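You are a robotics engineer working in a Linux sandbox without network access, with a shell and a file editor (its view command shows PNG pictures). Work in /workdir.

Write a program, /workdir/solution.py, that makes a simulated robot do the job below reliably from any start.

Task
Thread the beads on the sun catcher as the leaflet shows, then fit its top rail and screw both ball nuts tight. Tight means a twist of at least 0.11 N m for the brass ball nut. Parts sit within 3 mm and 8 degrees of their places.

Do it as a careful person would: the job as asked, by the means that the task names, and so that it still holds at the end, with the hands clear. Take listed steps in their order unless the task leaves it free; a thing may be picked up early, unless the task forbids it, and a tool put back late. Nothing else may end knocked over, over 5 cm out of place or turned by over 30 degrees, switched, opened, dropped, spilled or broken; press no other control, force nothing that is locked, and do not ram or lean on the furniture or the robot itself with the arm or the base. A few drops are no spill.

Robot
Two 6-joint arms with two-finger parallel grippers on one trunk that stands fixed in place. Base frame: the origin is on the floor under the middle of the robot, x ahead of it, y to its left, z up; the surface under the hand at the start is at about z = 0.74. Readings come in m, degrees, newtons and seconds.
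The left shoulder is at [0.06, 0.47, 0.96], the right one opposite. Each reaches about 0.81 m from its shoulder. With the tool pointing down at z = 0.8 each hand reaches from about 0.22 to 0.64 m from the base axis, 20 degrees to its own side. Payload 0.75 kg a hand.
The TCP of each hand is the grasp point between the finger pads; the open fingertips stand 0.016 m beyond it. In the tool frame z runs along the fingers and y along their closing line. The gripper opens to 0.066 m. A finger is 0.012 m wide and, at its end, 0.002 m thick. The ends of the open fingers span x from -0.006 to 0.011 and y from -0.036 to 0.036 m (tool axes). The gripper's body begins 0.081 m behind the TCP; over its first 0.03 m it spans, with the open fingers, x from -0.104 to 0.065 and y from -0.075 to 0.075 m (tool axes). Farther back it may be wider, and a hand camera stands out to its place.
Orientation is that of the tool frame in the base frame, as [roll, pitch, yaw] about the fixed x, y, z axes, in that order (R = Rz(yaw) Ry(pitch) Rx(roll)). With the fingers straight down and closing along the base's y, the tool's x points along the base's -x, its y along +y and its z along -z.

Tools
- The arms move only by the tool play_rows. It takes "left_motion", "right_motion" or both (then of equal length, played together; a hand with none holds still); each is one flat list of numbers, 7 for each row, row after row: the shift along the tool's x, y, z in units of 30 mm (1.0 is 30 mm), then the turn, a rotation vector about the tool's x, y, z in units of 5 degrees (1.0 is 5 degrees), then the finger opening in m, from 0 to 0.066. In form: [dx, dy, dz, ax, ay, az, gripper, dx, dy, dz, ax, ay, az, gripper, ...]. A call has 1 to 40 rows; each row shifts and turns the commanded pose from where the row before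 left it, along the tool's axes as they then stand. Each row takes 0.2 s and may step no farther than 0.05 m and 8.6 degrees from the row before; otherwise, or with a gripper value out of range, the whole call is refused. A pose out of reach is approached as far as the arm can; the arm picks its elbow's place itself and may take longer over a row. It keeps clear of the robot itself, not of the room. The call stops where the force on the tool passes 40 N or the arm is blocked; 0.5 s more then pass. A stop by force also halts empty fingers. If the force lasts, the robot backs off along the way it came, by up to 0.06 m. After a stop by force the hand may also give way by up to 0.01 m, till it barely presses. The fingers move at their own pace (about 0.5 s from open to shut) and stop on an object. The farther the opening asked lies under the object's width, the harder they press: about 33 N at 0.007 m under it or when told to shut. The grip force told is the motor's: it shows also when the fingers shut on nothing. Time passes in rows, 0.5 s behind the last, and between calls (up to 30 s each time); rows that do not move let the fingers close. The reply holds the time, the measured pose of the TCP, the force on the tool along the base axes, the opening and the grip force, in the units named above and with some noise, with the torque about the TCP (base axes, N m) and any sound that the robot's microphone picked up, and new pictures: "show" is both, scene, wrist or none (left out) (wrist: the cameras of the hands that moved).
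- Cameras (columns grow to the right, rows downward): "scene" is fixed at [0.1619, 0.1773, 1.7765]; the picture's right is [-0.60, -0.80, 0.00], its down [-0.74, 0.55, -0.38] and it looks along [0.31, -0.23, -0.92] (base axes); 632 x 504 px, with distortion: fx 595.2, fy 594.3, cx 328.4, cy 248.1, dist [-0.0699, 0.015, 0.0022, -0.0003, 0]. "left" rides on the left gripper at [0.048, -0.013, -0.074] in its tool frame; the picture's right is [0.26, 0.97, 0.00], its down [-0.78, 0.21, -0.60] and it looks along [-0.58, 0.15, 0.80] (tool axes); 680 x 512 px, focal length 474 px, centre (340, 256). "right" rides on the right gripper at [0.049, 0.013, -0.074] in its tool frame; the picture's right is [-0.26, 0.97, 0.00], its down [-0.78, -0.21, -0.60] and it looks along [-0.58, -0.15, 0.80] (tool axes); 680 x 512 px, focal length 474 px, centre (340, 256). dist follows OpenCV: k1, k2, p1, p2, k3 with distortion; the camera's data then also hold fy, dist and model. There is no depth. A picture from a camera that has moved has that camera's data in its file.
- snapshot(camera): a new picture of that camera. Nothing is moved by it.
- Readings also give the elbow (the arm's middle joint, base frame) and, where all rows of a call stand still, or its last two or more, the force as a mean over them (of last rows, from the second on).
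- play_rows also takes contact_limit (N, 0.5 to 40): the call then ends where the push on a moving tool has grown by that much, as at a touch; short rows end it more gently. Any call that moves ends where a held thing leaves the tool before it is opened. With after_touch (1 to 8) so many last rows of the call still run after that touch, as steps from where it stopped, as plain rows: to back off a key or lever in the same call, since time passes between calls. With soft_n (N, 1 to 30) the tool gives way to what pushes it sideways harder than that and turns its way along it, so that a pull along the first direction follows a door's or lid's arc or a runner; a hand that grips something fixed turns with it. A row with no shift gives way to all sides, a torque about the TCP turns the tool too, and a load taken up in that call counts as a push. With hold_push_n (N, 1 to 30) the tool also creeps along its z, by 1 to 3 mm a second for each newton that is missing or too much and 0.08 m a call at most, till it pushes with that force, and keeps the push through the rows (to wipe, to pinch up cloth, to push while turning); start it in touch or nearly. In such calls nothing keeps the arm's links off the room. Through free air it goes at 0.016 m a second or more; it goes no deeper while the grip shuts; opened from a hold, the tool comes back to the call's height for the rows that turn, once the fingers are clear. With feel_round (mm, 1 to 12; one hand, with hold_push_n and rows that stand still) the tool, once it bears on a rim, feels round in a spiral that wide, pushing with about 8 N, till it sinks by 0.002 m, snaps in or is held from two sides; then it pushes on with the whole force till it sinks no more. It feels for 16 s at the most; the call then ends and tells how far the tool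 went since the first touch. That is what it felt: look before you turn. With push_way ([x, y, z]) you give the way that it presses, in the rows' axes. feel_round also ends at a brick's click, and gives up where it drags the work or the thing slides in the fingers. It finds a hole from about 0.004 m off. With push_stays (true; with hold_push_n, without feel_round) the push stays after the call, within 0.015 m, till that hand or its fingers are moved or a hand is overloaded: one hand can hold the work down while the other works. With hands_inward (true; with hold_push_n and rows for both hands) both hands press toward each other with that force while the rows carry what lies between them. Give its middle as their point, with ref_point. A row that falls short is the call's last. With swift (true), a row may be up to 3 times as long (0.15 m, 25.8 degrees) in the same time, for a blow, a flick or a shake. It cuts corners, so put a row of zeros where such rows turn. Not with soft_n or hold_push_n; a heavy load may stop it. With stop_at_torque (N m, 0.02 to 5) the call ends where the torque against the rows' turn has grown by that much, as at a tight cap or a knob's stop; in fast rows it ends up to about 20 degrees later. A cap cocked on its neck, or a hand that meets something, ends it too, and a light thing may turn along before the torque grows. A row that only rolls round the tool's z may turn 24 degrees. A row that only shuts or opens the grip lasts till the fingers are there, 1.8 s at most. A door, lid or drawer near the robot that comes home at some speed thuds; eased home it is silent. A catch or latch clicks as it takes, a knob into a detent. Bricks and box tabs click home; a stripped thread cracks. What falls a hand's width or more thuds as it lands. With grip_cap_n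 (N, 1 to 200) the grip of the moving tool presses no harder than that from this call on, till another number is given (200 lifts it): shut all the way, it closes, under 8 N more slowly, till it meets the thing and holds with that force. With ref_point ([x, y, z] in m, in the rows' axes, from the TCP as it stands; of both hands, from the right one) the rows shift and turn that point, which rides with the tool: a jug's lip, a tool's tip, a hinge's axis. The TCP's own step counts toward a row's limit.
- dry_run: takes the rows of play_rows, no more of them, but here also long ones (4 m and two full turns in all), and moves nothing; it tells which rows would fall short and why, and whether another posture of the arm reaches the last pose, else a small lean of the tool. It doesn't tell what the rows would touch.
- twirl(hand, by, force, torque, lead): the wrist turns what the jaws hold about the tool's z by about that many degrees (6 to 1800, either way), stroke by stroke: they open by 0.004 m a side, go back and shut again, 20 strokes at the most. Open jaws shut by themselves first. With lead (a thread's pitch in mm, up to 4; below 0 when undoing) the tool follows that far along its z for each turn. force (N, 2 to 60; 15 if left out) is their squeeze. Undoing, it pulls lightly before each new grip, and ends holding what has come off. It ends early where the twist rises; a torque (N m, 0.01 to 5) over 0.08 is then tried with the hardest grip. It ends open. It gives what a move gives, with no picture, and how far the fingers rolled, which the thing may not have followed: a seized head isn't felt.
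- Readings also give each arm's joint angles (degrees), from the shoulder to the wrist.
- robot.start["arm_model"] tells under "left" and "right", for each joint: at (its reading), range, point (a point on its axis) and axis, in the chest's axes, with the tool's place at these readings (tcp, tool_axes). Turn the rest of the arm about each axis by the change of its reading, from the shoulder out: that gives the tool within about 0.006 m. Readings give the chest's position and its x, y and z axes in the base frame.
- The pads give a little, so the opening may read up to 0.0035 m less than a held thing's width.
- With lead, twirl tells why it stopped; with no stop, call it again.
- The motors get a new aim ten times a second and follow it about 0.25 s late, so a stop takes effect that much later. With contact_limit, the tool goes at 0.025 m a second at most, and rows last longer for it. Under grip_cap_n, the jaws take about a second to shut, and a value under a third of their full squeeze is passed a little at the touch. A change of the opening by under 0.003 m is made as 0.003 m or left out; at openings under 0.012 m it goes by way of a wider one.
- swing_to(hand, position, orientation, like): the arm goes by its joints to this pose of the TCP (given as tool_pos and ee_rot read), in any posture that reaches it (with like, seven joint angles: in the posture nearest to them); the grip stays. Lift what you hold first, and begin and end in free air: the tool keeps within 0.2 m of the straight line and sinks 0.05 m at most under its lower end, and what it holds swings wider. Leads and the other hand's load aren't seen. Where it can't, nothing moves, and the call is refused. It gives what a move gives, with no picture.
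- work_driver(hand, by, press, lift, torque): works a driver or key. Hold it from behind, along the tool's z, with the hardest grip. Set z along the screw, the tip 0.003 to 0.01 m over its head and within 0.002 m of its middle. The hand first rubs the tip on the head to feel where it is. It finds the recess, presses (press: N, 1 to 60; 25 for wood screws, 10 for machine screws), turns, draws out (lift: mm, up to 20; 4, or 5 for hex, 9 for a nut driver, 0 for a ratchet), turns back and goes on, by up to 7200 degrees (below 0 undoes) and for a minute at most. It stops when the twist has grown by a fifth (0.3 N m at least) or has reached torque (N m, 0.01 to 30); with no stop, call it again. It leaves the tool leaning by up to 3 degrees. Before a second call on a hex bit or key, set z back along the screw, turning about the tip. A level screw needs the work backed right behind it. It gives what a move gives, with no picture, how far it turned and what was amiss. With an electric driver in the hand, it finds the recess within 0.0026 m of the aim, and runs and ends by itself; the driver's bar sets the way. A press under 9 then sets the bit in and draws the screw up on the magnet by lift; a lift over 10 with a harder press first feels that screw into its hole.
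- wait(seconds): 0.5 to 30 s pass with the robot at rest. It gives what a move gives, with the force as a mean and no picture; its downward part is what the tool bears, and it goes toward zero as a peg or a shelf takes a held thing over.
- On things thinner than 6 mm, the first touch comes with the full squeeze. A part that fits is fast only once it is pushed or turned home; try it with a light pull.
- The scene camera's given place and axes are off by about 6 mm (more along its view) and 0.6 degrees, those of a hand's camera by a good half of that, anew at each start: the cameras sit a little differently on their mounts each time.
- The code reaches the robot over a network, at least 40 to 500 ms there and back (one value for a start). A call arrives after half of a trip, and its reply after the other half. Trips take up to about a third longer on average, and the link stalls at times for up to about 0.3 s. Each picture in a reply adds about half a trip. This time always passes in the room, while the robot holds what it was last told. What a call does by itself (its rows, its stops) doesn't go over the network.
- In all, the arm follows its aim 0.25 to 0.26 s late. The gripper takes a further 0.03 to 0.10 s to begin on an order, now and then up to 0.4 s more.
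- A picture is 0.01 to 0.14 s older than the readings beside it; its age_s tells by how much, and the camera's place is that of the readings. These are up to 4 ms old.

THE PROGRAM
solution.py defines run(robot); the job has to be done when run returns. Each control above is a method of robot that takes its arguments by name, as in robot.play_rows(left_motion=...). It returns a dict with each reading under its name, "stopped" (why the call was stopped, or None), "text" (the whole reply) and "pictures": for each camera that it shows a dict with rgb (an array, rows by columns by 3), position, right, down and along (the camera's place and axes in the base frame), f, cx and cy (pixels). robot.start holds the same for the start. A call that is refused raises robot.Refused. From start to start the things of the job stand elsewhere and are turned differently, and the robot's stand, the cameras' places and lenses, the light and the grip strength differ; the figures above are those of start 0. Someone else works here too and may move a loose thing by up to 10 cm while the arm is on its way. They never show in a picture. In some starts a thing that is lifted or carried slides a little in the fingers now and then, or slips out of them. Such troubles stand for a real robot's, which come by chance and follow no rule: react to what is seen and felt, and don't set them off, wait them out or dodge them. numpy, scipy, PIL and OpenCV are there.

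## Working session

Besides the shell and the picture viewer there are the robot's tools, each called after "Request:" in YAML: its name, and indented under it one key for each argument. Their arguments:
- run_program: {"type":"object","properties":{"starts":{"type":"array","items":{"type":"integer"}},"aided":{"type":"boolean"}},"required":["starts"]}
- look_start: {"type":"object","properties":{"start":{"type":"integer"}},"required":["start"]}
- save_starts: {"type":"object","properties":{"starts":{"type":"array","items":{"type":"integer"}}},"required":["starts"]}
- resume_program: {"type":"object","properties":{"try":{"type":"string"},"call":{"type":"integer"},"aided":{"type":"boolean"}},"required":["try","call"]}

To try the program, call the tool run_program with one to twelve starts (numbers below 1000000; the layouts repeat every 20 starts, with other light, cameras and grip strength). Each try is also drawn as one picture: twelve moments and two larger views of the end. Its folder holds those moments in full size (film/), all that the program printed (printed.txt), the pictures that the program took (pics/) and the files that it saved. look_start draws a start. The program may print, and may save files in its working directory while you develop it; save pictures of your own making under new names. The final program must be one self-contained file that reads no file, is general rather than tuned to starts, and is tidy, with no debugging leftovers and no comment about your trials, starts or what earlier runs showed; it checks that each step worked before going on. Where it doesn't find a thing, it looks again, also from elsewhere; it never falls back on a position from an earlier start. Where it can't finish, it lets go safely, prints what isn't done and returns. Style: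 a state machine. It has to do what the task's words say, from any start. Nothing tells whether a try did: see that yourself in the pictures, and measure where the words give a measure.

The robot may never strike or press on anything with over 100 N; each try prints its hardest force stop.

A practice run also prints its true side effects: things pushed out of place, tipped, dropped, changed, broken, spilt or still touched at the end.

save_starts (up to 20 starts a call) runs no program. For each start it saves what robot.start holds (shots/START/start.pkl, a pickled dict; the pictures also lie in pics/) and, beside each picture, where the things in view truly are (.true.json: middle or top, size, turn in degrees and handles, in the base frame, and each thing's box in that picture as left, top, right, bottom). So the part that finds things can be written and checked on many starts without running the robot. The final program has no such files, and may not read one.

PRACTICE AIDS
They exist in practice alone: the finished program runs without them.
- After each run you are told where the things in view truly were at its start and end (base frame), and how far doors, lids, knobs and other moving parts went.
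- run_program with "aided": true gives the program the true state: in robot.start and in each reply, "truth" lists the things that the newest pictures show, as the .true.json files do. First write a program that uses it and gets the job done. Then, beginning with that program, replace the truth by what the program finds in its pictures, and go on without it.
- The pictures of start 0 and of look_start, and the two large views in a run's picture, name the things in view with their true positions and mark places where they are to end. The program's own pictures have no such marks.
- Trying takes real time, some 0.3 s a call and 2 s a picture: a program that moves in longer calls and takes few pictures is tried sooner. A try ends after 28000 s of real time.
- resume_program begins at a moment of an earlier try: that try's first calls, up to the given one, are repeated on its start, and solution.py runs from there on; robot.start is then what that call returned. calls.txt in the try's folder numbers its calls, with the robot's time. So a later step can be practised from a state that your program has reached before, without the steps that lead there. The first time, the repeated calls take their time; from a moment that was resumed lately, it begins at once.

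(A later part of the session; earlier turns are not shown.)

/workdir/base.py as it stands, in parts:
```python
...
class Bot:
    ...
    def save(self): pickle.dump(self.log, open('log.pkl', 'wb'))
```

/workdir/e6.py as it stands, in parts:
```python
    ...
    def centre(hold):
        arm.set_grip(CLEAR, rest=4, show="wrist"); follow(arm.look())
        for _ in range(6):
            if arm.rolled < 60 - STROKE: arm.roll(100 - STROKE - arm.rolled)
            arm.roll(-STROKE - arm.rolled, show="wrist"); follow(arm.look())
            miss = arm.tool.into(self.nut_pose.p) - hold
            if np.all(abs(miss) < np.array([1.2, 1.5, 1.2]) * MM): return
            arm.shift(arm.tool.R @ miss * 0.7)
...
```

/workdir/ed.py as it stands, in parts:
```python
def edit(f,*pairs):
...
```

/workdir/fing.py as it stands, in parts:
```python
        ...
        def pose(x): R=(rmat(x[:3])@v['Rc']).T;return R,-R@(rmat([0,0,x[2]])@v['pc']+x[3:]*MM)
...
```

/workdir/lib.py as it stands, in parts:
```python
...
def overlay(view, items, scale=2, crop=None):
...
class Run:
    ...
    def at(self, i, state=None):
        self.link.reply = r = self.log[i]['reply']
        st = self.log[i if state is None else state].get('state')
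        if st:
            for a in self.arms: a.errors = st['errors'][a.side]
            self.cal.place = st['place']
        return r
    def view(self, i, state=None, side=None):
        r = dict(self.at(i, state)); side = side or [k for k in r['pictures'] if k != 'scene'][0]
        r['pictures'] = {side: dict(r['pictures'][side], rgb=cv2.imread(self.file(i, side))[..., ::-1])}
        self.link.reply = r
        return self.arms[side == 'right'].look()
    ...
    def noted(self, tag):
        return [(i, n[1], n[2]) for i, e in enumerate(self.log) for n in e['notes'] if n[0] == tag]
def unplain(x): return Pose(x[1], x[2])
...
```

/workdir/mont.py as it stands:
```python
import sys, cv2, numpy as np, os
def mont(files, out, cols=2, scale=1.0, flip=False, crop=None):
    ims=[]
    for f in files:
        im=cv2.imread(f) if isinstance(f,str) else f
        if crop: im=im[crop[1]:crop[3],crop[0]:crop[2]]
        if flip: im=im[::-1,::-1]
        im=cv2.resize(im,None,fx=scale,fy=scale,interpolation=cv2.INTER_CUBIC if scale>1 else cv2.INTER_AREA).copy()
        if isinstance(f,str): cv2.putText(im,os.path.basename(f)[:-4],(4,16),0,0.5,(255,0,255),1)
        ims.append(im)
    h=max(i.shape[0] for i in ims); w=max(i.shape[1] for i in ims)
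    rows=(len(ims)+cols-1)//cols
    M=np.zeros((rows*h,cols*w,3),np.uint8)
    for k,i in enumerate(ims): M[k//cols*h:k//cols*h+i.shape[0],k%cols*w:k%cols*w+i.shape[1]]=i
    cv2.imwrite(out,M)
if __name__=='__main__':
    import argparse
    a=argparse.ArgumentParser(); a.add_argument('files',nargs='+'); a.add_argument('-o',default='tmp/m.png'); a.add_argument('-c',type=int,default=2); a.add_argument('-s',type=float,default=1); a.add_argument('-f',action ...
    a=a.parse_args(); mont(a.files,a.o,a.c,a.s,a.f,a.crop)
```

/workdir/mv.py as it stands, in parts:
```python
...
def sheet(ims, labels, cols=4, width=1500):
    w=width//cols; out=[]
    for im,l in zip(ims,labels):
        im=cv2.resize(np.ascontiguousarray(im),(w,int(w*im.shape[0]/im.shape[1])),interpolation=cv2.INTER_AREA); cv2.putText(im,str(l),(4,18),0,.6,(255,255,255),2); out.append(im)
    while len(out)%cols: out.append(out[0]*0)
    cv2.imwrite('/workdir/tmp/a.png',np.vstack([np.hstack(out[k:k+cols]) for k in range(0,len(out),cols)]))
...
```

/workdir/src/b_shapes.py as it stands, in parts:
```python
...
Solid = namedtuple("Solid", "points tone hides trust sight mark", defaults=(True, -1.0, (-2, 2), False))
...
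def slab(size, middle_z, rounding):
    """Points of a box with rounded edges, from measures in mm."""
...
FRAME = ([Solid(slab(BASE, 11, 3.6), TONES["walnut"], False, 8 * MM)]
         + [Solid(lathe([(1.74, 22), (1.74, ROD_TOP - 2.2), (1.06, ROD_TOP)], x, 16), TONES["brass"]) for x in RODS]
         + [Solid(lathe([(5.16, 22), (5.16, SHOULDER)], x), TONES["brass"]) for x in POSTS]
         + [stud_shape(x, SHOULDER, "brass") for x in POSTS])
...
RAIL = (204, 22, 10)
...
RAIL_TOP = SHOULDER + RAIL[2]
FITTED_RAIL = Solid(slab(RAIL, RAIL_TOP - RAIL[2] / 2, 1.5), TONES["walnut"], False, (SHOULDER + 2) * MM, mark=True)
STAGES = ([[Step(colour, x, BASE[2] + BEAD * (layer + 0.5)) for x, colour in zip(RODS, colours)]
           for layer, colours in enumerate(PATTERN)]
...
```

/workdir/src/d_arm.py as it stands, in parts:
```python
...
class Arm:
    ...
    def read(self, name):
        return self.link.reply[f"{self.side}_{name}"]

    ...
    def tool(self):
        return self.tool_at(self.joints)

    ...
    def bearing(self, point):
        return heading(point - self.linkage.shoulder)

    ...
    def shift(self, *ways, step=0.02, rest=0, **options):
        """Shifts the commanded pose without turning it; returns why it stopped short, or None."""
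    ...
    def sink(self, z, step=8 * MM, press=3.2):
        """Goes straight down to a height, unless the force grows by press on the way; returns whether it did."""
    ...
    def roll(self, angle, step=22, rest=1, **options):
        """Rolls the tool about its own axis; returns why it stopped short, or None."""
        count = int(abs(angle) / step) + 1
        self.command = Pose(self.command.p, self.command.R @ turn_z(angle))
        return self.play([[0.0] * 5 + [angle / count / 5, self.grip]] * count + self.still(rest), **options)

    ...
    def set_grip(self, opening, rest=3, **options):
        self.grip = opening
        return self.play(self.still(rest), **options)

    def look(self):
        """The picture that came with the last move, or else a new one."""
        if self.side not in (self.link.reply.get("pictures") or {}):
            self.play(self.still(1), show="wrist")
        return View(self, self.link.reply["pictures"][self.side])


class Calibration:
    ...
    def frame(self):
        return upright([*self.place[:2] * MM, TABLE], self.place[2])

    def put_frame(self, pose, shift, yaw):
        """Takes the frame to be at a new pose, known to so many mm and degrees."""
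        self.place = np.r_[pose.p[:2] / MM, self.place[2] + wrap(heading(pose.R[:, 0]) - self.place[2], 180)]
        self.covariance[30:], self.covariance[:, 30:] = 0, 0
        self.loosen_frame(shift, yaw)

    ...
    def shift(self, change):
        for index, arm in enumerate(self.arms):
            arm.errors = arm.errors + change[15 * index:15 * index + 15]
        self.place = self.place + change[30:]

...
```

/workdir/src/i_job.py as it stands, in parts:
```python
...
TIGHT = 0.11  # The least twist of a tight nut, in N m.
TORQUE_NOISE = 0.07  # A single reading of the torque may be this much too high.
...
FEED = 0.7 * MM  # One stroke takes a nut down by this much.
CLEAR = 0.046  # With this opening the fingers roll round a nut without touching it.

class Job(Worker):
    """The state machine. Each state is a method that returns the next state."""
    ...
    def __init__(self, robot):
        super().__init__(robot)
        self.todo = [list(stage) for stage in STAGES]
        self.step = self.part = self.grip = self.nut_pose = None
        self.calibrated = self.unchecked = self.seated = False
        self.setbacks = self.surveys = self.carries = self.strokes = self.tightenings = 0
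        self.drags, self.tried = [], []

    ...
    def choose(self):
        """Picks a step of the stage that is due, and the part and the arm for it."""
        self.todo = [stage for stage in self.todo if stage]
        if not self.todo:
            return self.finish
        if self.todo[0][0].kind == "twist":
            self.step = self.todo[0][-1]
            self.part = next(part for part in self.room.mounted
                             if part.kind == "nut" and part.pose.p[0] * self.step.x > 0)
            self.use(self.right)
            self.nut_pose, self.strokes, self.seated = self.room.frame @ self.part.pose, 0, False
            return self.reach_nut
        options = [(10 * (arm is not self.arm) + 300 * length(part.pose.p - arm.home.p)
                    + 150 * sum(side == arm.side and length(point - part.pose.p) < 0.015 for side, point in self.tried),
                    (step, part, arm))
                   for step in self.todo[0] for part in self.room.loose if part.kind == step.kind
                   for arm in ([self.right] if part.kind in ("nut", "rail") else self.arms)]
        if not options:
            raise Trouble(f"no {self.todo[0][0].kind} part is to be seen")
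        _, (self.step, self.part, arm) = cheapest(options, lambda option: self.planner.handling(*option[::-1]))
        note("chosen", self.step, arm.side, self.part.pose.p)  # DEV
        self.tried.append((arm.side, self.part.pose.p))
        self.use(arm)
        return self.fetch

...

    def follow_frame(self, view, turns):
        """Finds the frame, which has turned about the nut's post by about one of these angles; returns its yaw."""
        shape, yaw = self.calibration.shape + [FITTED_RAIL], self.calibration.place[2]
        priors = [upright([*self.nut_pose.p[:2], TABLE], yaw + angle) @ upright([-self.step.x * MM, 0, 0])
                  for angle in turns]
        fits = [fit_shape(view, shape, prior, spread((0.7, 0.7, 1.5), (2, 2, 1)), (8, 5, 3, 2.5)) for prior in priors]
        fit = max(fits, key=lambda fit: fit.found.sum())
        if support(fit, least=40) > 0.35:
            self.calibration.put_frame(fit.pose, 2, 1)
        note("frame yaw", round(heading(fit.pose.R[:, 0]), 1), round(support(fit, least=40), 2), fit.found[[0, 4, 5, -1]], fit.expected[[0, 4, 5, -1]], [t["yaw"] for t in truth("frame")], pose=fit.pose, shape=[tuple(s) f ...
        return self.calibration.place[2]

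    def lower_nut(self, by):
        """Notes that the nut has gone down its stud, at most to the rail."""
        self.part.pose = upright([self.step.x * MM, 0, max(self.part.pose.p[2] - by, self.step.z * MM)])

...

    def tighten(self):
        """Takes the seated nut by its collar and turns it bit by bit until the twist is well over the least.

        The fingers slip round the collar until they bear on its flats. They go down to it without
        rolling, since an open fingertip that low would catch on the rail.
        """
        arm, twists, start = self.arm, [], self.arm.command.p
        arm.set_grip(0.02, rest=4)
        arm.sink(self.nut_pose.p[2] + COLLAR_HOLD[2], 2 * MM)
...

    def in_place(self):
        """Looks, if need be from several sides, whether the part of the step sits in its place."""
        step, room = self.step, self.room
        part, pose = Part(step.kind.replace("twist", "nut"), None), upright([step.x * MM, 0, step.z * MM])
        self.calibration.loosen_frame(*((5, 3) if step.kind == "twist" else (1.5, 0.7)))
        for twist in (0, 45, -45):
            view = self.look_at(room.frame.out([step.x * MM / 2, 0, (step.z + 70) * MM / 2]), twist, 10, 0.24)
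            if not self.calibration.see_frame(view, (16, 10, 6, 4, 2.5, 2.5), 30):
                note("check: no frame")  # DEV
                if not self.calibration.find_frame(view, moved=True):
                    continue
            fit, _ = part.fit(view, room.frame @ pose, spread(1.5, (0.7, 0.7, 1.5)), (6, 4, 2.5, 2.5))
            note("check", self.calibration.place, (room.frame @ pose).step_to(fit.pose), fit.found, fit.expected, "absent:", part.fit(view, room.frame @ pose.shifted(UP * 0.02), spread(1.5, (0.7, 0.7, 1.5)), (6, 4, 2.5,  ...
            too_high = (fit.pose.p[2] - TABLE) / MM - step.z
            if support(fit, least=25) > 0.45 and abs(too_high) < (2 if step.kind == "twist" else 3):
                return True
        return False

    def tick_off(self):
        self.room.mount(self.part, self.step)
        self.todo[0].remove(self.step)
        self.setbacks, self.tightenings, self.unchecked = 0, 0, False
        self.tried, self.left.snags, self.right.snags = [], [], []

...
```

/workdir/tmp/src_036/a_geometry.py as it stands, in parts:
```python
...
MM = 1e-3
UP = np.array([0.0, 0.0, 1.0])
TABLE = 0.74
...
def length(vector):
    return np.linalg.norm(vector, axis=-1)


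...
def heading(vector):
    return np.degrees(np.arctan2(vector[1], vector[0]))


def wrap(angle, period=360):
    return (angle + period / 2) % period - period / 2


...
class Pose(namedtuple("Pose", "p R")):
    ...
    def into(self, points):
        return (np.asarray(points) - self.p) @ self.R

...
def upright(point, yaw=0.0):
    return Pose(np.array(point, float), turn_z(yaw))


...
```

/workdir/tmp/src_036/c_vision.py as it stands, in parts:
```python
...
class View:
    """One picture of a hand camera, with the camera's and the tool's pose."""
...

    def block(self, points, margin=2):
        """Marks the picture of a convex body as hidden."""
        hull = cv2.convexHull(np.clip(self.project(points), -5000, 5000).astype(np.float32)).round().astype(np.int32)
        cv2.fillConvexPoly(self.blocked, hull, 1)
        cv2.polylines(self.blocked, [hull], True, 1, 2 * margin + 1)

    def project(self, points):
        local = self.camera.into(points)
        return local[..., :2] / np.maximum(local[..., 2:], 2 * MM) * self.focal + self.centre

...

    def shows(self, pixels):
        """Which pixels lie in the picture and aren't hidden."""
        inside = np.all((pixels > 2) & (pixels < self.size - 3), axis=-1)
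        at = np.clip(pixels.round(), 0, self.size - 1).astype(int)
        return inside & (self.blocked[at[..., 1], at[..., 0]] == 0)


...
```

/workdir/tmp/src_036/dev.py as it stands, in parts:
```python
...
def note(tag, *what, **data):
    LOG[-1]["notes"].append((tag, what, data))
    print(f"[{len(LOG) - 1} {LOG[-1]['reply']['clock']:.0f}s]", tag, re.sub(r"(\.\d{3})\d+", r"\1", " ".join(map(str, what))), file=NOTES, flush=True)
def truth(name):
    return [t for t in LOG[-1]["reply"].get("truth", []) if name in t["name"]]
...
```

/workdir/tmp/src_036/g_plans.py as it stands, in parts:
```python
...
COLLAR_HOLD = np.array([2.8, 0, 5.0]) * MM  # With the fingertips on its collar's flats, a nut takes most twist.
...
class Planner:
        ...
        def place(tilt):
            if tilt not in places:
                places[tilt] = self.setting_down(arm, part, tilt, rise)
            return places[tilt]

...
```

```bash
cd /workdir && awk -F'[][ ]' '$2>=800 && $2<=886' runs/038_start44/notes.txt | grep -v "state\|stroke" | cut -c1-150 | awk '/frame yaw/{printf "%s %s %s %s | ", $1,$5,$6,$NF; next} /step/{print $5,$6,$7,$8; next} {print}' | head -90; cat mv.py
```

```text
[800 -112.9 0.75 [-113.0] | 0.03 1.4 0.1 891.6
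[801 -112.5 0.7 [-112.0] | -0.04 3.3 -0.3 891.6
[802 -112.3 0.66 [-112.0] | -0.03 2.7 -0.4 891.5
[803 -112.3 0.71 [-112.0] | 0.05 2.4 -0.4 891.5
[804 -113.2 0.69 [-113.0] | 0.08 2.5 0.5 891.4
[805 -113.2 0.71 [-113.0] | 0.12 1.6 0.5 891.4
[806 -113.2 0.65 [-113.0] | 0.23 2.3 0.5 891.4
[807 -113.3 0.73 [-113.0] | 0.25 2.5 0.5 891.3
[808 -113.3 0.71 [-113.0] | 0.22 3.7 0.6 891.3
[809 -113.3 0.66 [-113.0] | 0.22 3.0 0.5 891.2
[810 -113.2 0.66 [-113.0] | 0.2 3.7 0.5 891.0
[811 -113.2 0.68 [-113.0] | 0.14 4.0 0.5 891.0
[812 -113.3 0.61 [-113.0] | 0.14 4.2 0.6 890.9
[813 -113.4 0.71 [-113.0] | 0.14 0.6 0.6 890.9
[814 -113.4 0.7 [-113.0] | 0.09 2.3 0.7 890.9
[815 -113.4 0.69 [-113.0] | 0.09 3.1 0.6 891.0
[816 -113.4 0.7 [-113.0] | 0.04 3.6 0.7 891.0
[817 -113.4 0.71 [-113.0] | 0.0 3.5 0.7 891.0
[818 -113.4 0.74 [-113.0] | 0.03 2.0 0.7 890.9
[819 -113.4 0.66 [-113.0] | -0.11 1.8 0.7 890.9
[820 -113.4 0.61 [-113.0] | -0.06 3.3 0.6 890.8
[821 -113.4 0.59 [-113.0] | 0.06 1.8 0.7 890.8
[822 -113.4 0.55 [-113.0] | 0.08 1.0 0.7 890.8
[823 -113.5 0.5 [-113.0] | 0.14 3.4 0.8 890.7
[824 -113.5 0.49 [-113.0] | 0.17 1.7 0.8 890.7
[825 -113.4 0.37 [-113.0] | 0.2 3.0 0.7 890.7
[826 -113.6 0.67 [-113.0] | 0.16 6.2 0.9 890.8
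[830 1555s] nut [0.67 0.28 0.  ] in tool [-0.14 -2.4   9.85] [35. 35.  0.  0.] [62 41  0  0]
[831 1558s] nut [0.98 0.56 0.  ] in tool [ 3.47 -0.98  9.16] [40. 33.  0.  0.] [71 40  0  0]
[837 -113.1 0.54 [-113.0] | [838 -113.4 0.49 [-113.0] | 0.01 6.0 0.2 890.6
[839 -113.4 0.46 [-113.0] | -0.02 5.4 0.3 890.6
[840 -113.4 0.5 [-113.0] | -0.05 4.5 0.2 890.6
[841 -113.4 0.51 [-113.0] | 0.03 2.9 0.2 890.6
[842 -113.3 0.54 [-113.0] | -0.03 6.0 0.2 890.6
[843 -113.5 0.64 [-113.0] | 0.1 4.9 0.3 890.5
[844 -115.2 0.64 [-115.0] | 0.06 2.8 2.1 890.5
[845 -117.1 0.63 [-117.0] | 0.04 1.6 4.0 890.5
[846 -119.4 0.62 [-119.0] | 0.07 2.0 6.3 890.7
[847 -122.0 0.68 [-122.0] | 0.03 2.8 8.9 890.7
[847 1582s] TURNED 0 twists [ 0.03 -0.03  0.1   0.06  0.04  0.07  0.03] loads [2.8 1.6 2.  2.8]
[849 -122.0 0.71 [-122.0] | 0.14 32.4 -0.0 890.3
[850 -122.1 0.69 [-122.0] | 0.18 33.7 0.0 890.3
[851 -121.9 0.76 [-122.0] | 0.14 30.8 -0.1 890.3
[852 -122.0 0.71 [-122.0] | 0.13 32.3 -0.0 890.3
[853 -122.0 0.71 [-122.0] | 0.22 32.9 -0.0 890.2
[854 -122.0 0.74 [-122.0] | 0.22 33.6 -0.0 890.2
[855 -122.0 0.72 [-122.0] | 0.18 33.3 -0.0 890.2
[856 -122.0 0.73 [-122.0] | 0.22 29.9 0.0 890.2
[857 -122.0 0.72 [-122.0] | 0.17 30.0 -0.0 890.2
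[858 -122.1 0.69 [-122.0] | 0.21 30.2 0.1 890.1
[859 -122.0 0.71 [-122.0] | 0.2 28.3 -0.1 890.1
[860 -121.9 0.67 [-122.0] | 0.04 32.0 -0.1 890.0
[861 -121.9 0.65 [-122.0] | 0.11 35.2 -0.1 889.9
[862 -121.9 0.68 [-122.0] | 0.17 34.4 -0.1 889.9
[863 -122.0 0.65 [-122.0] | 0.17 35.3 -0.1 890.0
[864 -121.9 0.69 [-122.0] | 0.28 33.7 -0.1 889.9
[865 -121.9 0.72 [-122.0] | 0.26 31.6 -0.1 889.9
[866 -121.9 0.69 [-122.0] | 0.26 32.0 -0.2 889.7
[867 -121.9 0.65 [-122.0] | 0.27 32.6 -0.1 889.7
[868 -121.9 0.67 [-122.0] | 0.35 29.9 -0.1 889.7
[869 -122.0 0.67 [-122.0] | 0.28 31.7 -0.0 889.7
[870 -122.0 0.68 [-122.0] | 0.39 33.6 -0.0 889.7
[871 -122.1 0.67 [-122.0] | 0.28 33.8 0.0 889.7
[872 1619s] stopped stopped in row 2 (right hand): the force on the tool passed its limit at 44 N (the readings are from after the stop); the commande
[872 -122.1 0.6 [-122.0] | -0.1 3.3 0.0 890.0
[873 -122.1 0.64 [-122.0] | 0.17 -1.7 0.0 890.2
[874 -122.1 0.52 [-122.0] | 0.18 5.8 0.1 890.4
[875 -122.1 0.38 [-122.0] | 0.17 7.1 0.1 890.4
[876 -122.2 0.68 [-122.0] | 0.16 5.4 0.2 890.1
[877 -122.2 0.65 [-122.0] | 0.12 5.8 0.2 890.1
[878 -122.3 0.62 [-122.0] | 0.18 5.7 0.2 890.3
[879 -122.2 0.58 [-122.0] | 0.13 7.2 0.2 890.4
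[880 -122.3 0.57 [-122.0] | 0.11 6.6 0.3 890.3
[881 -122.3 0.5 [-122.0] | 0.14 7.3 0.3 890.3
[882 -122.4 0.52 [-122.0] | 0.17 8.7 0.3 890.2
[883 -122.3 0.47 [-122.0] | 0.15 7.1 0.3 890.3
[884 1638s] stopped stopped in row 4 (right hand): the held thing left the tool; the commanded pose is now the measured one
"""mv.py RUN i j k ... : montage of the pictures of these calls (a-b: all with pictures)"""
from lib import *
def pics(R, args):
    idx=[]
    for a in args:
        if '-' in a:
            lo,hi=map(int,a.split('-')); idx+=[i for i in range(lo,hi+1) if R.log[i]['reply']['pictures']]
        else: idx.append(int(a))
    return idx
def sheet(ims, labels, cols=4, width=1500):
    w=width//cols; out=[]
    for im,l in zip(ims,labels):
        im=cv2.resize(np.ascontiguousarray(im),(w,int(w*im.shape[0]/im.shape[1])),interpolation=cv2.INTER_AREA); cv2.putText(im,str(l),(4,18),0,.6,(255,255,255),2); out.append(im)
    while len(out)%cols: out.append(out[0]*0)
    cv2.imwrite('/workdir/tmp/a.png',np.vstack([np.hstack(out[k:k+cols]) for k in range(0,len(out),cols)]))
if __name__=='__main__':
    R=Run(sys.argv[1]); idx=pics(R,sys.argv[2:])
    sheet([R.view(i).rgb[::-1,::-1,::-1] for i in idx],idx,4 if len(idx)>6 else 3)
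```

```bash
cd /workdir && cat > t37.py <<'E'
from lib import *
from mv import sheet
rows=[]
for s in (42,44,47,49,56):
    R=Run(f'038_start{s}')
    for i,w,d in R.noted('frame yaw'):
        R.at(i); arm=R.arms[1]
        if not w[4]: continue
        rel=wrap(heading(arm.tool.R[:,0])-w[4][0],180)
        rows.append((s,i,w[1],wrap(w[0]-w[4][0],180),arm.rolled,np.sum(w[3]),np.sum(w[2]),rel))
rows=np.array(rows); np.save('tmp/rows.npy',rows)
for lo in range(-150,-20,15):
    m=(rows[:,4]>=lo)&(rows[:,4]<lo+15)
    print(lo,m.sum(),np.percentile(rows[m,2],[5,25,50]).round(2) if m.any() else '', (abs(rows[m,3])>2).mean().round(2))
# first pictures of each loss
prev=1
for r in rows:
    if r[2]<0.35 and prev>=0.35: print(r.round(1).tolist(), end='; ')
    prev=r[2]
E
python t37.py 2>&1 | cut -c1-3500
```

```text
/workdir/t37.py:14: RuntimeWarning: Mean of empty slice.
  print(lo,m.sum(),np.percentile(rows[m,2],[5,25,50]).round(2) if m.any() else '', (abs(rows[m,3])>2).mean().round(2))
numpy/_core/_methods.py:144: RuntimeWarning: invalid value encountered in scalar divide
  ret = ret.dtype.type(ret / rcount)
-150 403 [0.55 0.68 0.72] 0.01
-135 531 [0.43 0.54 0.62] 0.02
-120 513 [0.32 0.55 0.67] 0.02
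-105 513 [0.33 0.63 0.69] 0.03
-90 511 [0.17 0.53 0.61] 0.05
-75 524 [0.14 0.49 0.67] 0.12
-60 515 [0.13 0.33 0.68] 0.15
-45 440 [0.06 0.24 0.52] 0.16
-30 0  nan
[42.0, 590.0, 0.2, -3.2, -60.4, 162.0, 40.0, 56.0]; [44.0, 630.0, 0.1, -0.7, -100.4, 128.0, 18.0, 72.0]; [44.0, 739.0, 0.2, 0.9, -75.0, 69.0, 8.0, 59.0]; [44.0, 745.0, 0.0, -2.7, -61.0, 130.0, 6.0, 44.7]; [44.0, 1096.0, 0.2, -0.4, -97.7, 97.0, 35.0, -75.4]; [44.0, 1182.0, 0.2, -6.7, -75.3, 131.0, 33.0, 86.1]; [44.0, 1369.0, 0.3, -0.2, -85.2, 117.0, 53.0, -83.0]; [44.0, 1371.0, 0.2, -0.3, -80.2, 130.0, 40.0, -88.0]; [44.0, 1474.0, 0.3, -6.6, -62.7, 137.0, 30.0, 72.8]; [44.0, 1521.0, 0.3, -18.6, -120.7, 73.0, 31.0, -60.6]; [44.0, 1529.0, 0.3, -32.6, -102.7, 76.0, 35.0, -78.8]; [47.0, 329.0, 0.3, 0.4, -110.8, 244.0, 83.0, 6.8]; [47.0, 348.0, 0.2, -5.7, -63.0, 59.0, 9.0, -45.5]; [47.0, 358.0, 0.3, -2.0, -38.4, 154.0, 5.0, -70.2]; [47.0, 433.0, 0.2, -0.3, -33.0, 106.0, 40.0, -73.0]; [47.0, 536.0, 0.0, -2.6, -127.8, 240.0, 3.0, 22.2]; [47.0, 538.0, 0.0, -6.1, -122.4, 211.0, 9.0, 16.8]; [47.0, 554.0, 0.2, -3.8, -82.7, 149.0, 23.0, -23.1]; [47.0, 610.0, 0.3, -0.3, -117.8, 247.0, 82.0, 9.1]; [47.0, 823.0, 0.3, -4.2, -57.1, 58.0, 12.0, -54.0]; [47.0, 825.0, 0.2, -5.0, -52.7, 57.0, 9.0, -58.4]; [47.0, 954.0, 0.2, -0.1, -55.6, 101.0, 38.0, -53.1]; [47.0, 1258.0, 0.0, 1.4, -142.8, 145.0, 1.0, 35.9]; [47.0, 1261.0, 0.0, -2.2, -135.3, 181.0, 2.0, 27.3]; [47.0, 1265.0, 0.2, 0.2, -125.3, 226.0, 34.0, 17.2]; [47.0, 1288.0, 0.3, -4.0, -68.0, 57.0, 9.0, -43.0]; [47.0, 1434.0, 0.2, -0.4, -44.8, 105.0, 48.0, -64.8]; [47.0, 1436.0, 0.2, -0.1, -40.0, 106.0, 36.0, -69.6]; [47.0, 1549.0, 0.3, -6.9, -65.2, 57.0, 8.0, -47.5]; [47.0, 1560.0, 0.3, -6.4, -38.1, 85.0, 15.0, -74.5]; [47.0, 1670.0, 0.1, 0.0, -70.6, 78.0, 14.0, -39.5]; [47.0, 1734.0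, 0.3, 1.1, -117.6, 236.0, 76.0, 8.8]; [47.0, 1804.0, 0.0, -5.7, -90.6, 171.0, 7.0, -17.0]; [47.0, 1870.0, 0.3, 0.0, -114.7, 241.0, 75.0, 9.0]; [47.0, 1893.0, 0.2, -21.1, -59.7, 138.0, 30.0, -47.9]; [47.0, 1897.0, 0.3, -22.3, -52.1, 66.0, 24.0, -55.8]; [47.0, 2027.0, 0.3, 0.1, -93.3, 132.0, 44.0, 7.4]; [47.0, 2104.0, 0.3, -0.2, -50.0, 169.0, 50.0, -30.4]; [47.0, 2106.0, 0.3, -0.6, -45.1, 164.0, 58.0, -34.4]; [47.0, 2179.0, 0.2, 0.9, -45.1, 88.0, 13.0, -14.6]; [49.0, 402.0, 0.2, 0.7, -42.4, 112.0, 58.0, -57.6]; [49.0, 459.0, 0.3, -4.2, -67.9, 58.0, 12.0, -36.1]; [49.0, 471.0, 0.3, -1.5, -38.0, 163.0, 0.0, -66.0]; [49.0, 591.0, 0.2, -1.0, -60.5, 76.0, 25.0, -40.8]; [49.0, 632.0, 0.2, 1.3, -112.8, 255.0, 42.0, 13.2]; [49.0, 650.0, 0.3, -1.9, -67.1, 60.0, 15.0, -36.1]; [49.0, 664.0, 0.3, -2.5, -32.6, 161.0, 9.0, -70.6]; [49.0, 1056.0, 0.2, 0.4, -49.9, 116.0, 42.0, -52.3]; [49.0, 1126.0, 0.1, 0.7, -115.1, 250.0, 22.0, 13.8]; [49.0, 1147.0, 0.3, -4.9, -62.7, 76.0, 28.0, -39.1]; [49.0, 1226.0, 0.2, 0.7, -50.0, 109.0, 44.0, -52.9]; [49.0, 1228.0, 0.3, 0.3, -44.8, 113.0, 61.0, -58.1]; [49.0, 1281.0, 0.3, -3.5, -82.7, 149.0, 52.0, -20.0]; [49.0, 1355.0, 0.3, -1.2, -72.7, 83.0, 35.0, -30.1]; [49.0, 1357.0, 0.2, -7.0, -67.5, 85.0, 22.0, -35.3]; [49.0, 1395.0, 0.0, -4.5, -130.6, 160.0, 3.0, 29.6]; [49.0, 1399.0, 0.0, -2.1, -120.4, 255.0, 11.0, 22.7]; [49.0, 1413.0, 0.0, 1.3, -85.5, 154.0, 4.0, -12.3]; [49.0, 1465.0, 0.1, 2.1, -112.9, 248.0, 31.0, 16.2]; [49.0, 1488.0, 0.3, -6.9, -54.9, 60.0, 9.0, -47.3]; [49.0, 1495.0, 0.2, -2.8, -37.8, 163.0, 5.0, -64.4]; [49.0, 1616.0, 0.3, -2.3, -79.9, 152.0, 45.0, -19.9]; [49.0, 1618.0, 0.3, 0.1, -75.0, 86.0, 33.0, -24.7]; [49.0, 1620.0, 0.3, -3.2, -70.5, 85.0, 34.0, -29.2]; [49.0, 1676.0, 0.1, 1.8, -112.9, 250.0, 30.0, 15.6]; [49.0, 1680.0, 0.0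, 0.7, -102.6, 168.0, 1.0, 6.4]; [49.0, 1691.0, 0.1, -5.5,
```

```bash
cd /workdir && cat > t38.py <<'E'
from lib import *
from mv import sheet
ims=[];lab=[]
for s,i in [(44,630),(44,739),(44,1182),(44,1521),(47,329),(47,348),(47,536),(47,1258),(47,1670),(49,632),(49,1395),(49,1413)]:
    R=Run(f'038_start{s}'); v=R.view(i)
    w,d=[(w,d) for k,w,d in R.noted('frame yaw') if k==i][0]
    ims.append(overlay(v,[([Solid(*x) for x in d['shape']],unplain(d['pose']))],1)); lab.append(f'{s} {i} {w[1]}')
sheet(ims,lab,4,1800)
E
rm -f tmp/a.png; python t38.py
```

```text
(no output)
```

View /workdir/tmp/a.png

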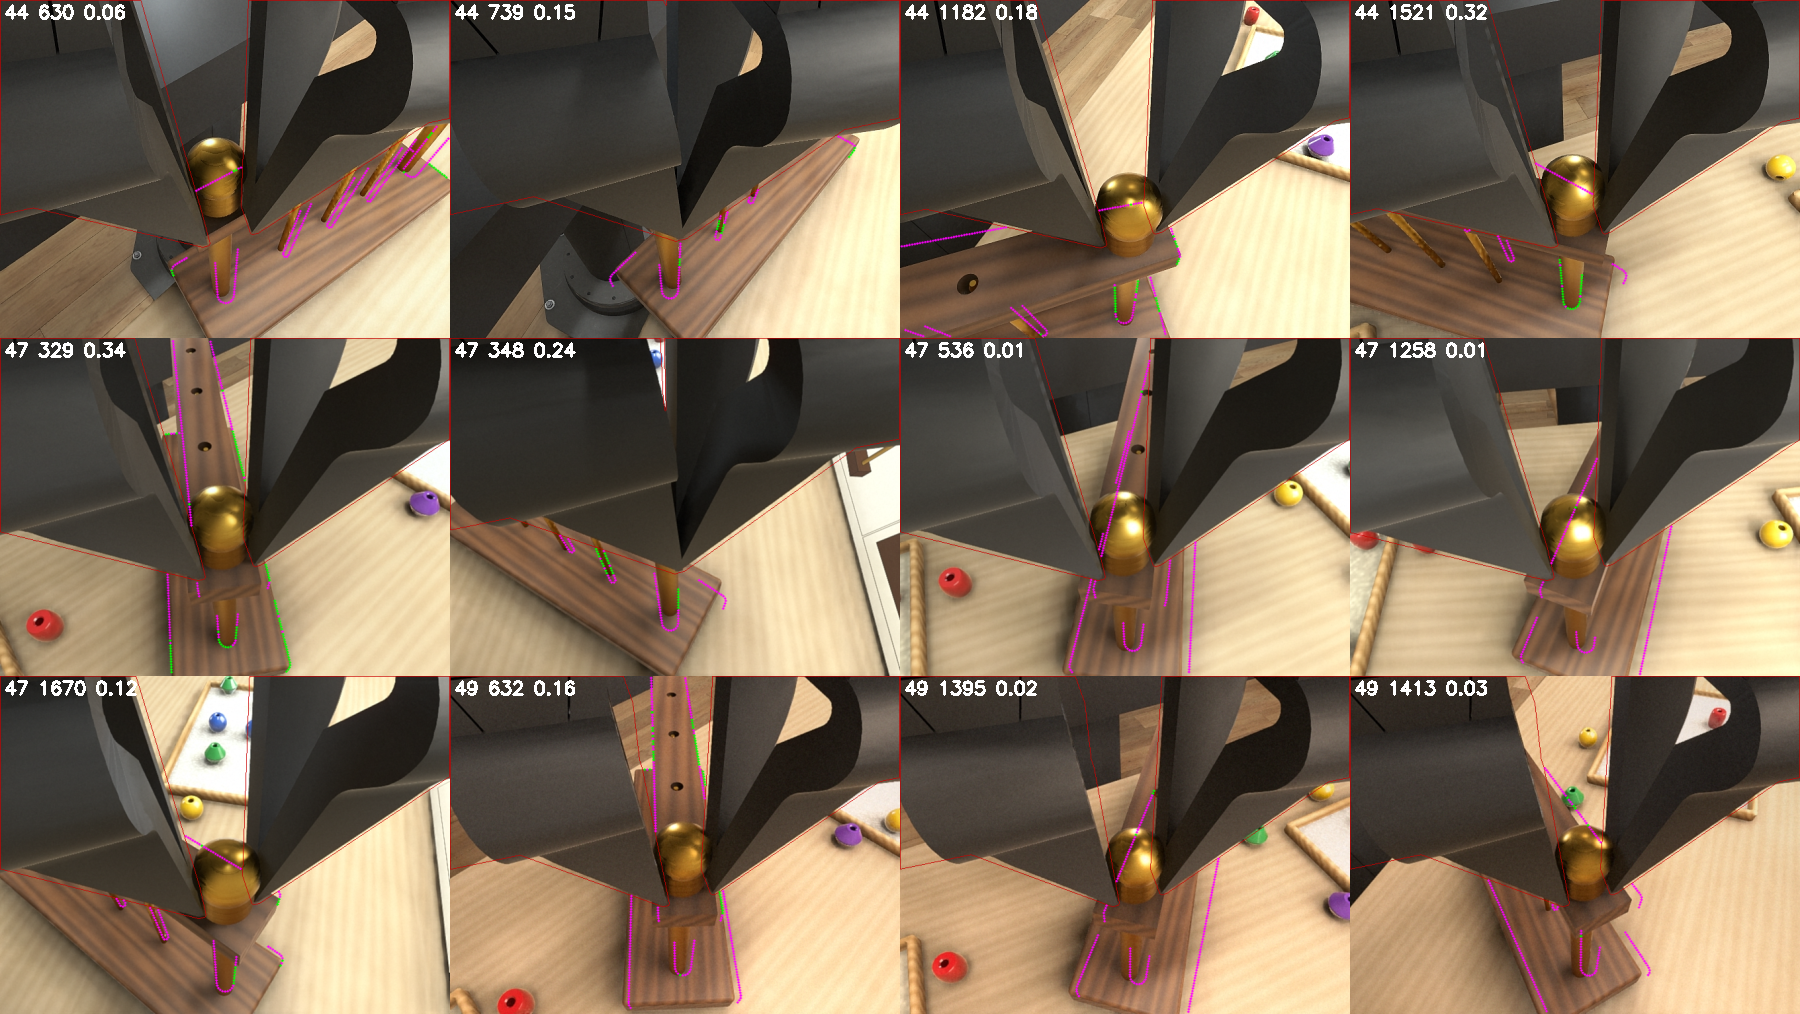

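```bash
cd /workdir && cat > t39.py <<'E'
from lib import *
def lines_heading(view, bodies, yaw, sigma=1.5, cap=3.0, smooth=2.0):
    mask = np.zeros_like(view.blocked)
    for points in bodies:
        hull = cv2.convexHull(np.clip(view.project(points), -5000, 5000).astype(np.float32)).round().astype(np.int32)
        cv2.fillConvexPoly(mask, hull, 1)
    mask = cv2.dilate(mask, np.ones((15, 15))) > cv2.dilate(view.blocked, np.ones((15, 15)))
    grey = cv2.GaussianBlur(view.image[..., 1], (0, 0), sigma)
    gv, gu = (g[mask] for g in np.gradient(grey))
    v, u = np.nonzero(mask)
    normals = np.c_[gu, gv, -(gu * (u - view.centre[0]) + gv * (v - view.centre[1])) / view.focal] @ view.camera.R.T
    angles = wrap(np.degrees(np.arctan2(normals[:, 1], normals[:, 0])) - yaw, 90)
    votes, edges = np.histogram(angles, 360, (-45, 45), weights=np.minimum(np.hypot(gu, gv), cap))
    votes = cv2.GaussianBlur(np.tile(votes, 3)[None], (0, 0), smooth * 4)[0, 360:720]
    k = np.argmax(votes[120:240]) + 120
    return yaw + edges[k] + 0.125, votes[k] / np.median(votes)
opts=[dict(),dict(cap=1.5),dict(cap=8),dict(sigma=2.5,cap=2),dict(sigma=1.0,cap=4),dict(smooth=1.0)]
res=[]
rng=np.random.default_rng(0)
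for s in (42,44,47,49,56,51):
    R=Run(f'038_start{s}')
    files=sorted(glob.glob(f'{R.dir}/pics/*_right.png'), key=lambda f: int(os.path.basename(f).split('_')[0]))
    cum=np.cumsum([0]+['right' in e['reply']['pictures'] for e in R.log]); R.file=lambda i,side: files[cum[i]]
    N=R.noted('frame yaw')
    for i,w,d in N[::max(1,len(N)//90)]:
        if not w[4]: continue
        v=R.view(i); pose=unplain(d['pose'])
        if v.opening<0.012 or R.arms[1].rolled>-75: continue
        y0=w[0]+wrap(w[4][0]-w[0],180)
        out=[lines_heading(v,[pose.out(FRAME[0].points),pose.out(FITTED_RAIL.points)],y0+rng.uniform(-6,6),**o) for o in opts]
        res.append([s,i]+[o[0]-y0 for o in out]+[o[1] for o in out])
res=np.array(res); np.save('tmp/res.npy',res)
for k,o in enumerate(opts):
    e=res[:,2+k].copy()
    for s in set(res[:,0]): e[res[:,0]==s]-=np.median(e[res[:,0]==s])
    print(o,len(e),np.percentile(e,[0,1,10,90,99,100]),np.percentile(res[:,2+len(opts)+k],[0,5,50]))
e=res[:,2]; print(res[abs(e)>2][:,[0,1,2,2+len(opts)]])
E
time python t39.py
```

```text
{} 366 [-2.7  -1.86 -0.95  0.93  1.65  2.21] [1.38 2.35 3.91]
{'cap': 1.5} 366 [-6.81 -2.04 -1.03  0.89  1.71  2.14] [1.21 2.07 3.47]
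{'cap': 8} 366 [-2.2  -1.91 -0.88  0.92  1.48  1.6 ] [1.84 2.8  4.23]
{'sigma': 2.5, 'cap': 2} 366 [-9.56 -2.61 -1.29  1.05  2.13  2.47] [1.47 2.44 4.48]
{'sigma': 1.0, 'cap': 4} 366 [-2.27 -1.94 -1.11  0.99  1.79  2.26] [1.35 1.97 3.04]
{'smooth': 1.0} 366 [-3.36 -2.   -1.07  1.11  1.87  2.33] [1.42 2.41 4.13]
[[  42.    368.     -2.48    6.58]
 [  42.    370.     -2.1     6.13]
 [  42.    396.     -2.15    3.61]
 [  42.    433.     -3.25    5.42]
 [  42.    435.     -2.84    6.03]
 [  42.    437.     -2.75    6.01]
 [  42.    439.     -2.64    5.36]
 [  42.    494.     -2.3     6.04]
 [  42.    496.     -2.88    5.38]
 [  42.    498.     -2.84    5.48]
 [  42.    500.     -2.14    5.54]
 [  42.    502.     -2.69    4.81]
 [  42.    504.     -2.25    4.45]
 [  42.    555.     -3.28    6.07]
 [  42.    557.     -3.19    5.55]
 [  42.    559.     -2.75    5.47]
 [  42.    561.     -2.91    5.63]
 [  42.    563.     -2.78    5.34]
 [  42.    565.     -2.79    4.78]
 [  42.    702.     -2.14    3.93]
 [  42.    706.     -2.01    4.09]
 [  42.    708.     -2.42    4.48]
 [  44.    387.     -2.09    6.55]
 [  44.    395.     -2.39    5.68]
 [  44.    568.     -2.16    7.24]
 [  44.   1022.     -2.13    4.67]
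 [  44.   1030.     -2.59    4.28]
 [  44.   1087.     -2.08    4.72]
 [  44.   1242.     -2.55    3.89]
 [  44.   1294.     -2.15    3.64]
 [  44.   1461.     -2.08    3.79]
 [  44.   1526.     -2.34    2.87]
 [  47.    315.     -2.11    2.8 ]
 [  47.   1263.     -3.67    2.29]
 [  47.   2150.     -2.31    2.64]
 [  49.    630.     -2.11    3.02]
 [  49.   1401.     -2.72    2.8 ]
 [  49.   1594.     -2.54    2.4 ]
 [  49.   1673.     -2.56    2.7 ]
 [  49.   2001.     -3.3     1.76]
 [  56.    393.     -2.2     7.93]
 [  56.    399.     -2.23    5.53]
 [  56.    454.     -2.23    6.46]
 [  56.    639.     -2.      7.35]
 [  56.    691.     -2.06    6.65]
 [  56.    819.     -2.07    7.76]
 [  56.    876.     -2.29    7.59]
 [  51.   1961.     -2.48    5.17]
 [  51.   2327.     -2.14    5.64]
 [  51.   2813.     -2.16    3.02]
 [  51.   3122.     -2.28    6.51]
 [  51.   3538.     -2.44    6.53]
 [  51.   3978.     -2.62    6.38]
 [  51.   4954.     -2.41    3.44]
 [  51.   5270.     -2.68    5.67]
 [  51.   5334.     -2.7     3.49]
 [  51.   5657.     -2.25    5.89]
 [  51.   6049.     -2.52    6.4 ]
 [  51.   6437.     -2.12    5.93]
 [  51.   6588.     -2.07    4.8 ]
 [  51.   6853.     -2.41    6.08]
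 [  51.   6921.     -3.08    4.21]
 [  51.   7349.     -2.21    4.92]]
real	0m22.175s
user	0m31.018s
sys	0m0.463s
```

```bash
cd /workdir && python - <<'E'
s=open('t39.py').read()
a=s.index('def lines_heading'); b=s.index('res=[]')
s=s[:a]+'''def lines_heading(view, bodies, yaw, sigma=1.2, cap=8.0, smooth=1.5, period=90, channel=1):
    mask = np.zeros_like(view.blocked)
    for points in bodies:
        hull = cv2.convexHull(np.clip(view.project(points), -5000, 5000).astype(np.float32)).round().astype(np.int32)
        cv2.fillConvexPoly(mask, hull, 1)
    mask = cv2.dilate(mask, np.ones((15, 15))) > cv2.dilate(view.blocked, np.ones((15, 15)))
    grey = cv2.GaussianBlur(view.image[..., channel], (0, 0), sigma)
    gu, gv = (cv2.Scharr(grey, -1, *order)[mask] / 32 for order in ((1, 0), (0, 1)))
    v, u = np.nonzero(mask)
    normals = np.c_[gu, gv, -(gu * (u - view.centre[0]) + gv * (v - view.centre[1])) / view.focal] @ view.camera.R.T
    angles = wrap(np.degrees(np.arctan2(normals[:, 1], normals[:, 0])) - yaw - 90, period)
    turns = np.arange(-15, 15.1, 0.25)
    near = abs(angles) < 20
    votes = np.exp(-0.5 * ((angles[near] - turns[:, None]) / smooth) ** 2) @ np.minimum(np.hypot(gu, gv), cap)[near]
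    return yaw + turns[np.argmax(votes)], votes.max() / np.median(votes)
opts=[dict(),dict(cap=100),dict(period=180),dict(period=180,cap=100),dict(sigma=2.0),dict(smooth=2.5),dict(channel=2)]
'''+s[b:]
s=s[:s.index('e=res[:,2]; print')]
open('t39.py','w').write(s.replace("print(o,len(e),","print(o,len(e),np.median(res[:,2+k]).round(2),"))
E
time python t39.py
```

```text
{} 366 -0.73 [-1.73 -1.43 -0.69  0.72  1.39  2.13] [1.31 1.44 1.76]
{'cap': 100} 366 -0.52 [-1.65 -1.26 -0.68  0.72  1.4   1.97] [1.38 1.56 2.03]
{'period': 180} 366 -0.78 [-2.15 -1.53 -0.76  0.74  1.27  1.66] [1.27 1.47 1.9 ]
{'period': 180, 'cap': 100} 366 -0.56 [-1.79 -1.35 -0.69  0.74  1.32  1.9 ] [1.29 1.56 2.18]
{'sigma': 2.0} 366 -0.88 [-2.7  -2.09 -0.8   0.89  1.48  1.8 ] [1.18 1.59 2.03]
{'smooth': 2.5} 366 -0.84 [-1.78 -1.28 -0.64  0.69  1.3   1.4 ] [1.26 1.38 1.61]
{'channel': 2} 366 -0.15 [-2.54 -1.46 -0.76  0.75  1.36  2.38] [1.23 1.35 1.82]
real	0m49.824s
user	1m31.269s
sys	0m4.824s
```

```bash
cd /workdir
cat > tmp/e.py <<'E'
import sys; sys.path.insert(0,'/workdir')
from ed import edit
edit('b_shapes.py', (('FITTED_RAIL = ', 'STAGES = ('), ''))
edit('c_vision.py', (('    def block(self, points, margin=2):', '    def project(self'), '''    def paint(self, layer, points, margin):
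        """Marks the picture of a convex body in a layer."""
        hull = cv2.convexHull(np.clip(self.project(points), -5000, 5000).astype(np.float32)).round().astype(np.int32)
        cv2.fillConvexPoly(layer, hull, 1)
        cv2.polylines(layer, [hull], True, 1, 2 * margin + 1)

    def block(self, points, margin=2):
        """Marks the picture of a convex body as hidden."""
        self.paint(self.blocked, points, margin)

'''), ('''    def shows(self, pixels):''', '''    def grain(self, boxes, yaw):
        """The heading, near a yaw, of the level edges and wood grain on some boxes whose place is roughly known."""
        area = np.zeros_like(self.blocked)
        for points in boxes:
            self.paint(area, points, 7)
        area = area > cv2.dilate(self.blocked, np.ones((15, 15)))
        grey = cv2.GaussianBlur(self.image[..., 1], (0, 0), 1.2)
        slopes = np.c_[cv2.Scharr(grey, -1, 1, 0)[area], cv2.Scharr(grey, -1, 0, 1)[area]]
        rays = (np.argwhere(area)[:, ::-1] - self.centre) / self.focal
        normals = np.c_[slopes, -np.sum(slopes * rays, axis=1)] @ self.camera.R.T
        angles = wrap(np.degrees(np.arctan2(normals[:, 1], normals[:, 0])) - yaw, 90)
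        votes, edges = np.histogram(angles, 360, (-45, 45), weights=length(slopes))
        turns = np.arange(-15, 15.1, 0.25)
        return yaw + turns[np.argmax(np.exp(-0.5 * ((edges[1:] - turns[:, None]) / 2.5) ** 2) @ votes)]

    def shows(self, pixels):'''))
edit('i_job.py', (('    def follow_frame(self', '    def lower_nut('), '''    def follow_frame(self):
        """Finds how the frame has turned about the post under the nut; returns its yaw."""
        def frame_at(yaw):
            return upright([*self.nut_pose.p[:2], TABLE], yaw) @ upright([-self.step.x * MM, 0, 0])

        yaw, woodwork = self.calibration.place[2], (FRAME[0].points, slab(RAIL, RAIL_TOP - RAIL[2] / 2, 1.5))
        yaw = self.arm.look().grain([frame_at(yaw).out(points) for points in woodwork], yaw)
        self.calibration.put_frame(frame_at(yaw), 3, 2)
        note("frame yaw", round(yaw, 1), [t["yaw"] for t in truth("frame")])  # DEV
        return yaw

'''),
('''CLEAR = 0.046 ''', '''RUBBING = 0.005  # Fingertips that are pressed down rub on the rail with up to this torque for each newton.
CLEAR = 0.046 '''),
('self.strokes = self.tightenings = 0', 'self.strokes = self.tightenings = self.press = 0'),
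('''            self.step = self.todo[0][-1]
''', '''            # The left post comes first: if the frame turns about it, the other one stays within reach.
            self.step = max(self.todo[0], key=lambda step: self.right.bearing(self.room.frame.out([step.x * MM, 0, 0])))
'''),
(('    def tighten(self):', '    def in_place('), '''    def turn_collar(self, enough):
        """Turns the held nut bit by bit; returns the highest twist, and whether the frame has begun to turn along."""
        arm, twists, most, yaw = self.arm, [], 0.0, self.follow_frame()
        openings, loads = [], []  # DEV
        while len(twists) < 24 and most < 1.85 * TIGHT:
            slipped = arm.roll(2.5, show="wrist")
            twists.append(self.twist - RUBBING * self.press)
            openings.append(arm.opening / MM); loads.append(arm.load)  # DEV
            most = max(most, sum(twists[-3:]) / 3, twists[-1] - TORQUE_NOISE)
            dragged = self.follow_frame() < yaw - 4
            if slipped or dragged or (most >= enough and twists[-1] < most - 0.04):
                break
        note("tight" if most >= enough else "not tight", most, "DRAGGED" * int(dragged), round(yaw - self.calibration.place[2], 1), "press", self.press, np.median(loads), np.median(self.drags), np.array(twists), arm.read("grasp_force"), np.array(openings).round(1))  # DEV
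        return most, dragged

    def tighten(self):
        """Takes the seated nut by its collar and turns it until the twist is well over the least.

        The fingers slip round the collar until they bear on its flats. They go down to it without
        rolling, since an open fingertip that low would catch on the rail. Once the frame has turned
        with the nut, the hand presses it onto the table while turning.
        """
        arm, start = self.arm, self.arm.command.p
        arm.set_grip(0.02, rest=4)
        arm.sink(self.nut_pose.p[2] + COLLAR_HOLD[2], 2 * MM)
        note("collar", arm.tool.into(self.nut_pose.p) / MM, arm.load, (arm.command.p - start) / MM)  # DEV
        arm.set_grip(0.0, rest=6, grip_cap_n=200)
        gripped, enough = arm.command.p, max(1.7 - 0.1 * self.tightenings, 1.3) * TIGHT
        if self.press:
            arm.sink(arm.tool.p[2] - 5 * MM, 2 * MM, self.press)
            note("pressed", (arm.command.p - gripped) / MM, arm.load, arm.tool.p[2] / MM)  # DEV
        most, dragged = self.turn_collar(enough)
        if self.press:
            arm.shift(gripped - arm.command.p, step=0.004)
        arm.set_grip(0.03, rest=4)
        if most < enough:
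            self.seated = dragged or most > 0.07
            self.tightenings += self.seated
            self.press = min(self.press + 5 * dragged, 20)
            arm.shift(start - arm.command.p + UP * 0.012, -UP * 0.012, step=0.008)
            return self.wind_back
        print(f"The nut at {self.step.x} mm took a twist of {most:.2f} N m.")
        self.unchecked = True
        arm.shift(UP * 0.04, step=0.012)
        return self.check

'''),
('self.setbacks, self.tightenings, self.unchecked = 0, 0, False', 'self.setbacks, self.tightenings, self.press, self.unchecked = 0, 0, 0, False'))
E
python tmp/e.py && cat > e11.py <<'E'
# every second nut is tightened with a press from the first pass on, to try that path
_reach = Job.reach_nut
def reach_nut(self):
    if len(self.todo[0]) == 1: self.press = max(self.press, 5)
    return _reach(self)
Job.reach_nut = reach_nut
E
python build.py dev e11.py layers=0
```

```text
2397 lines
```

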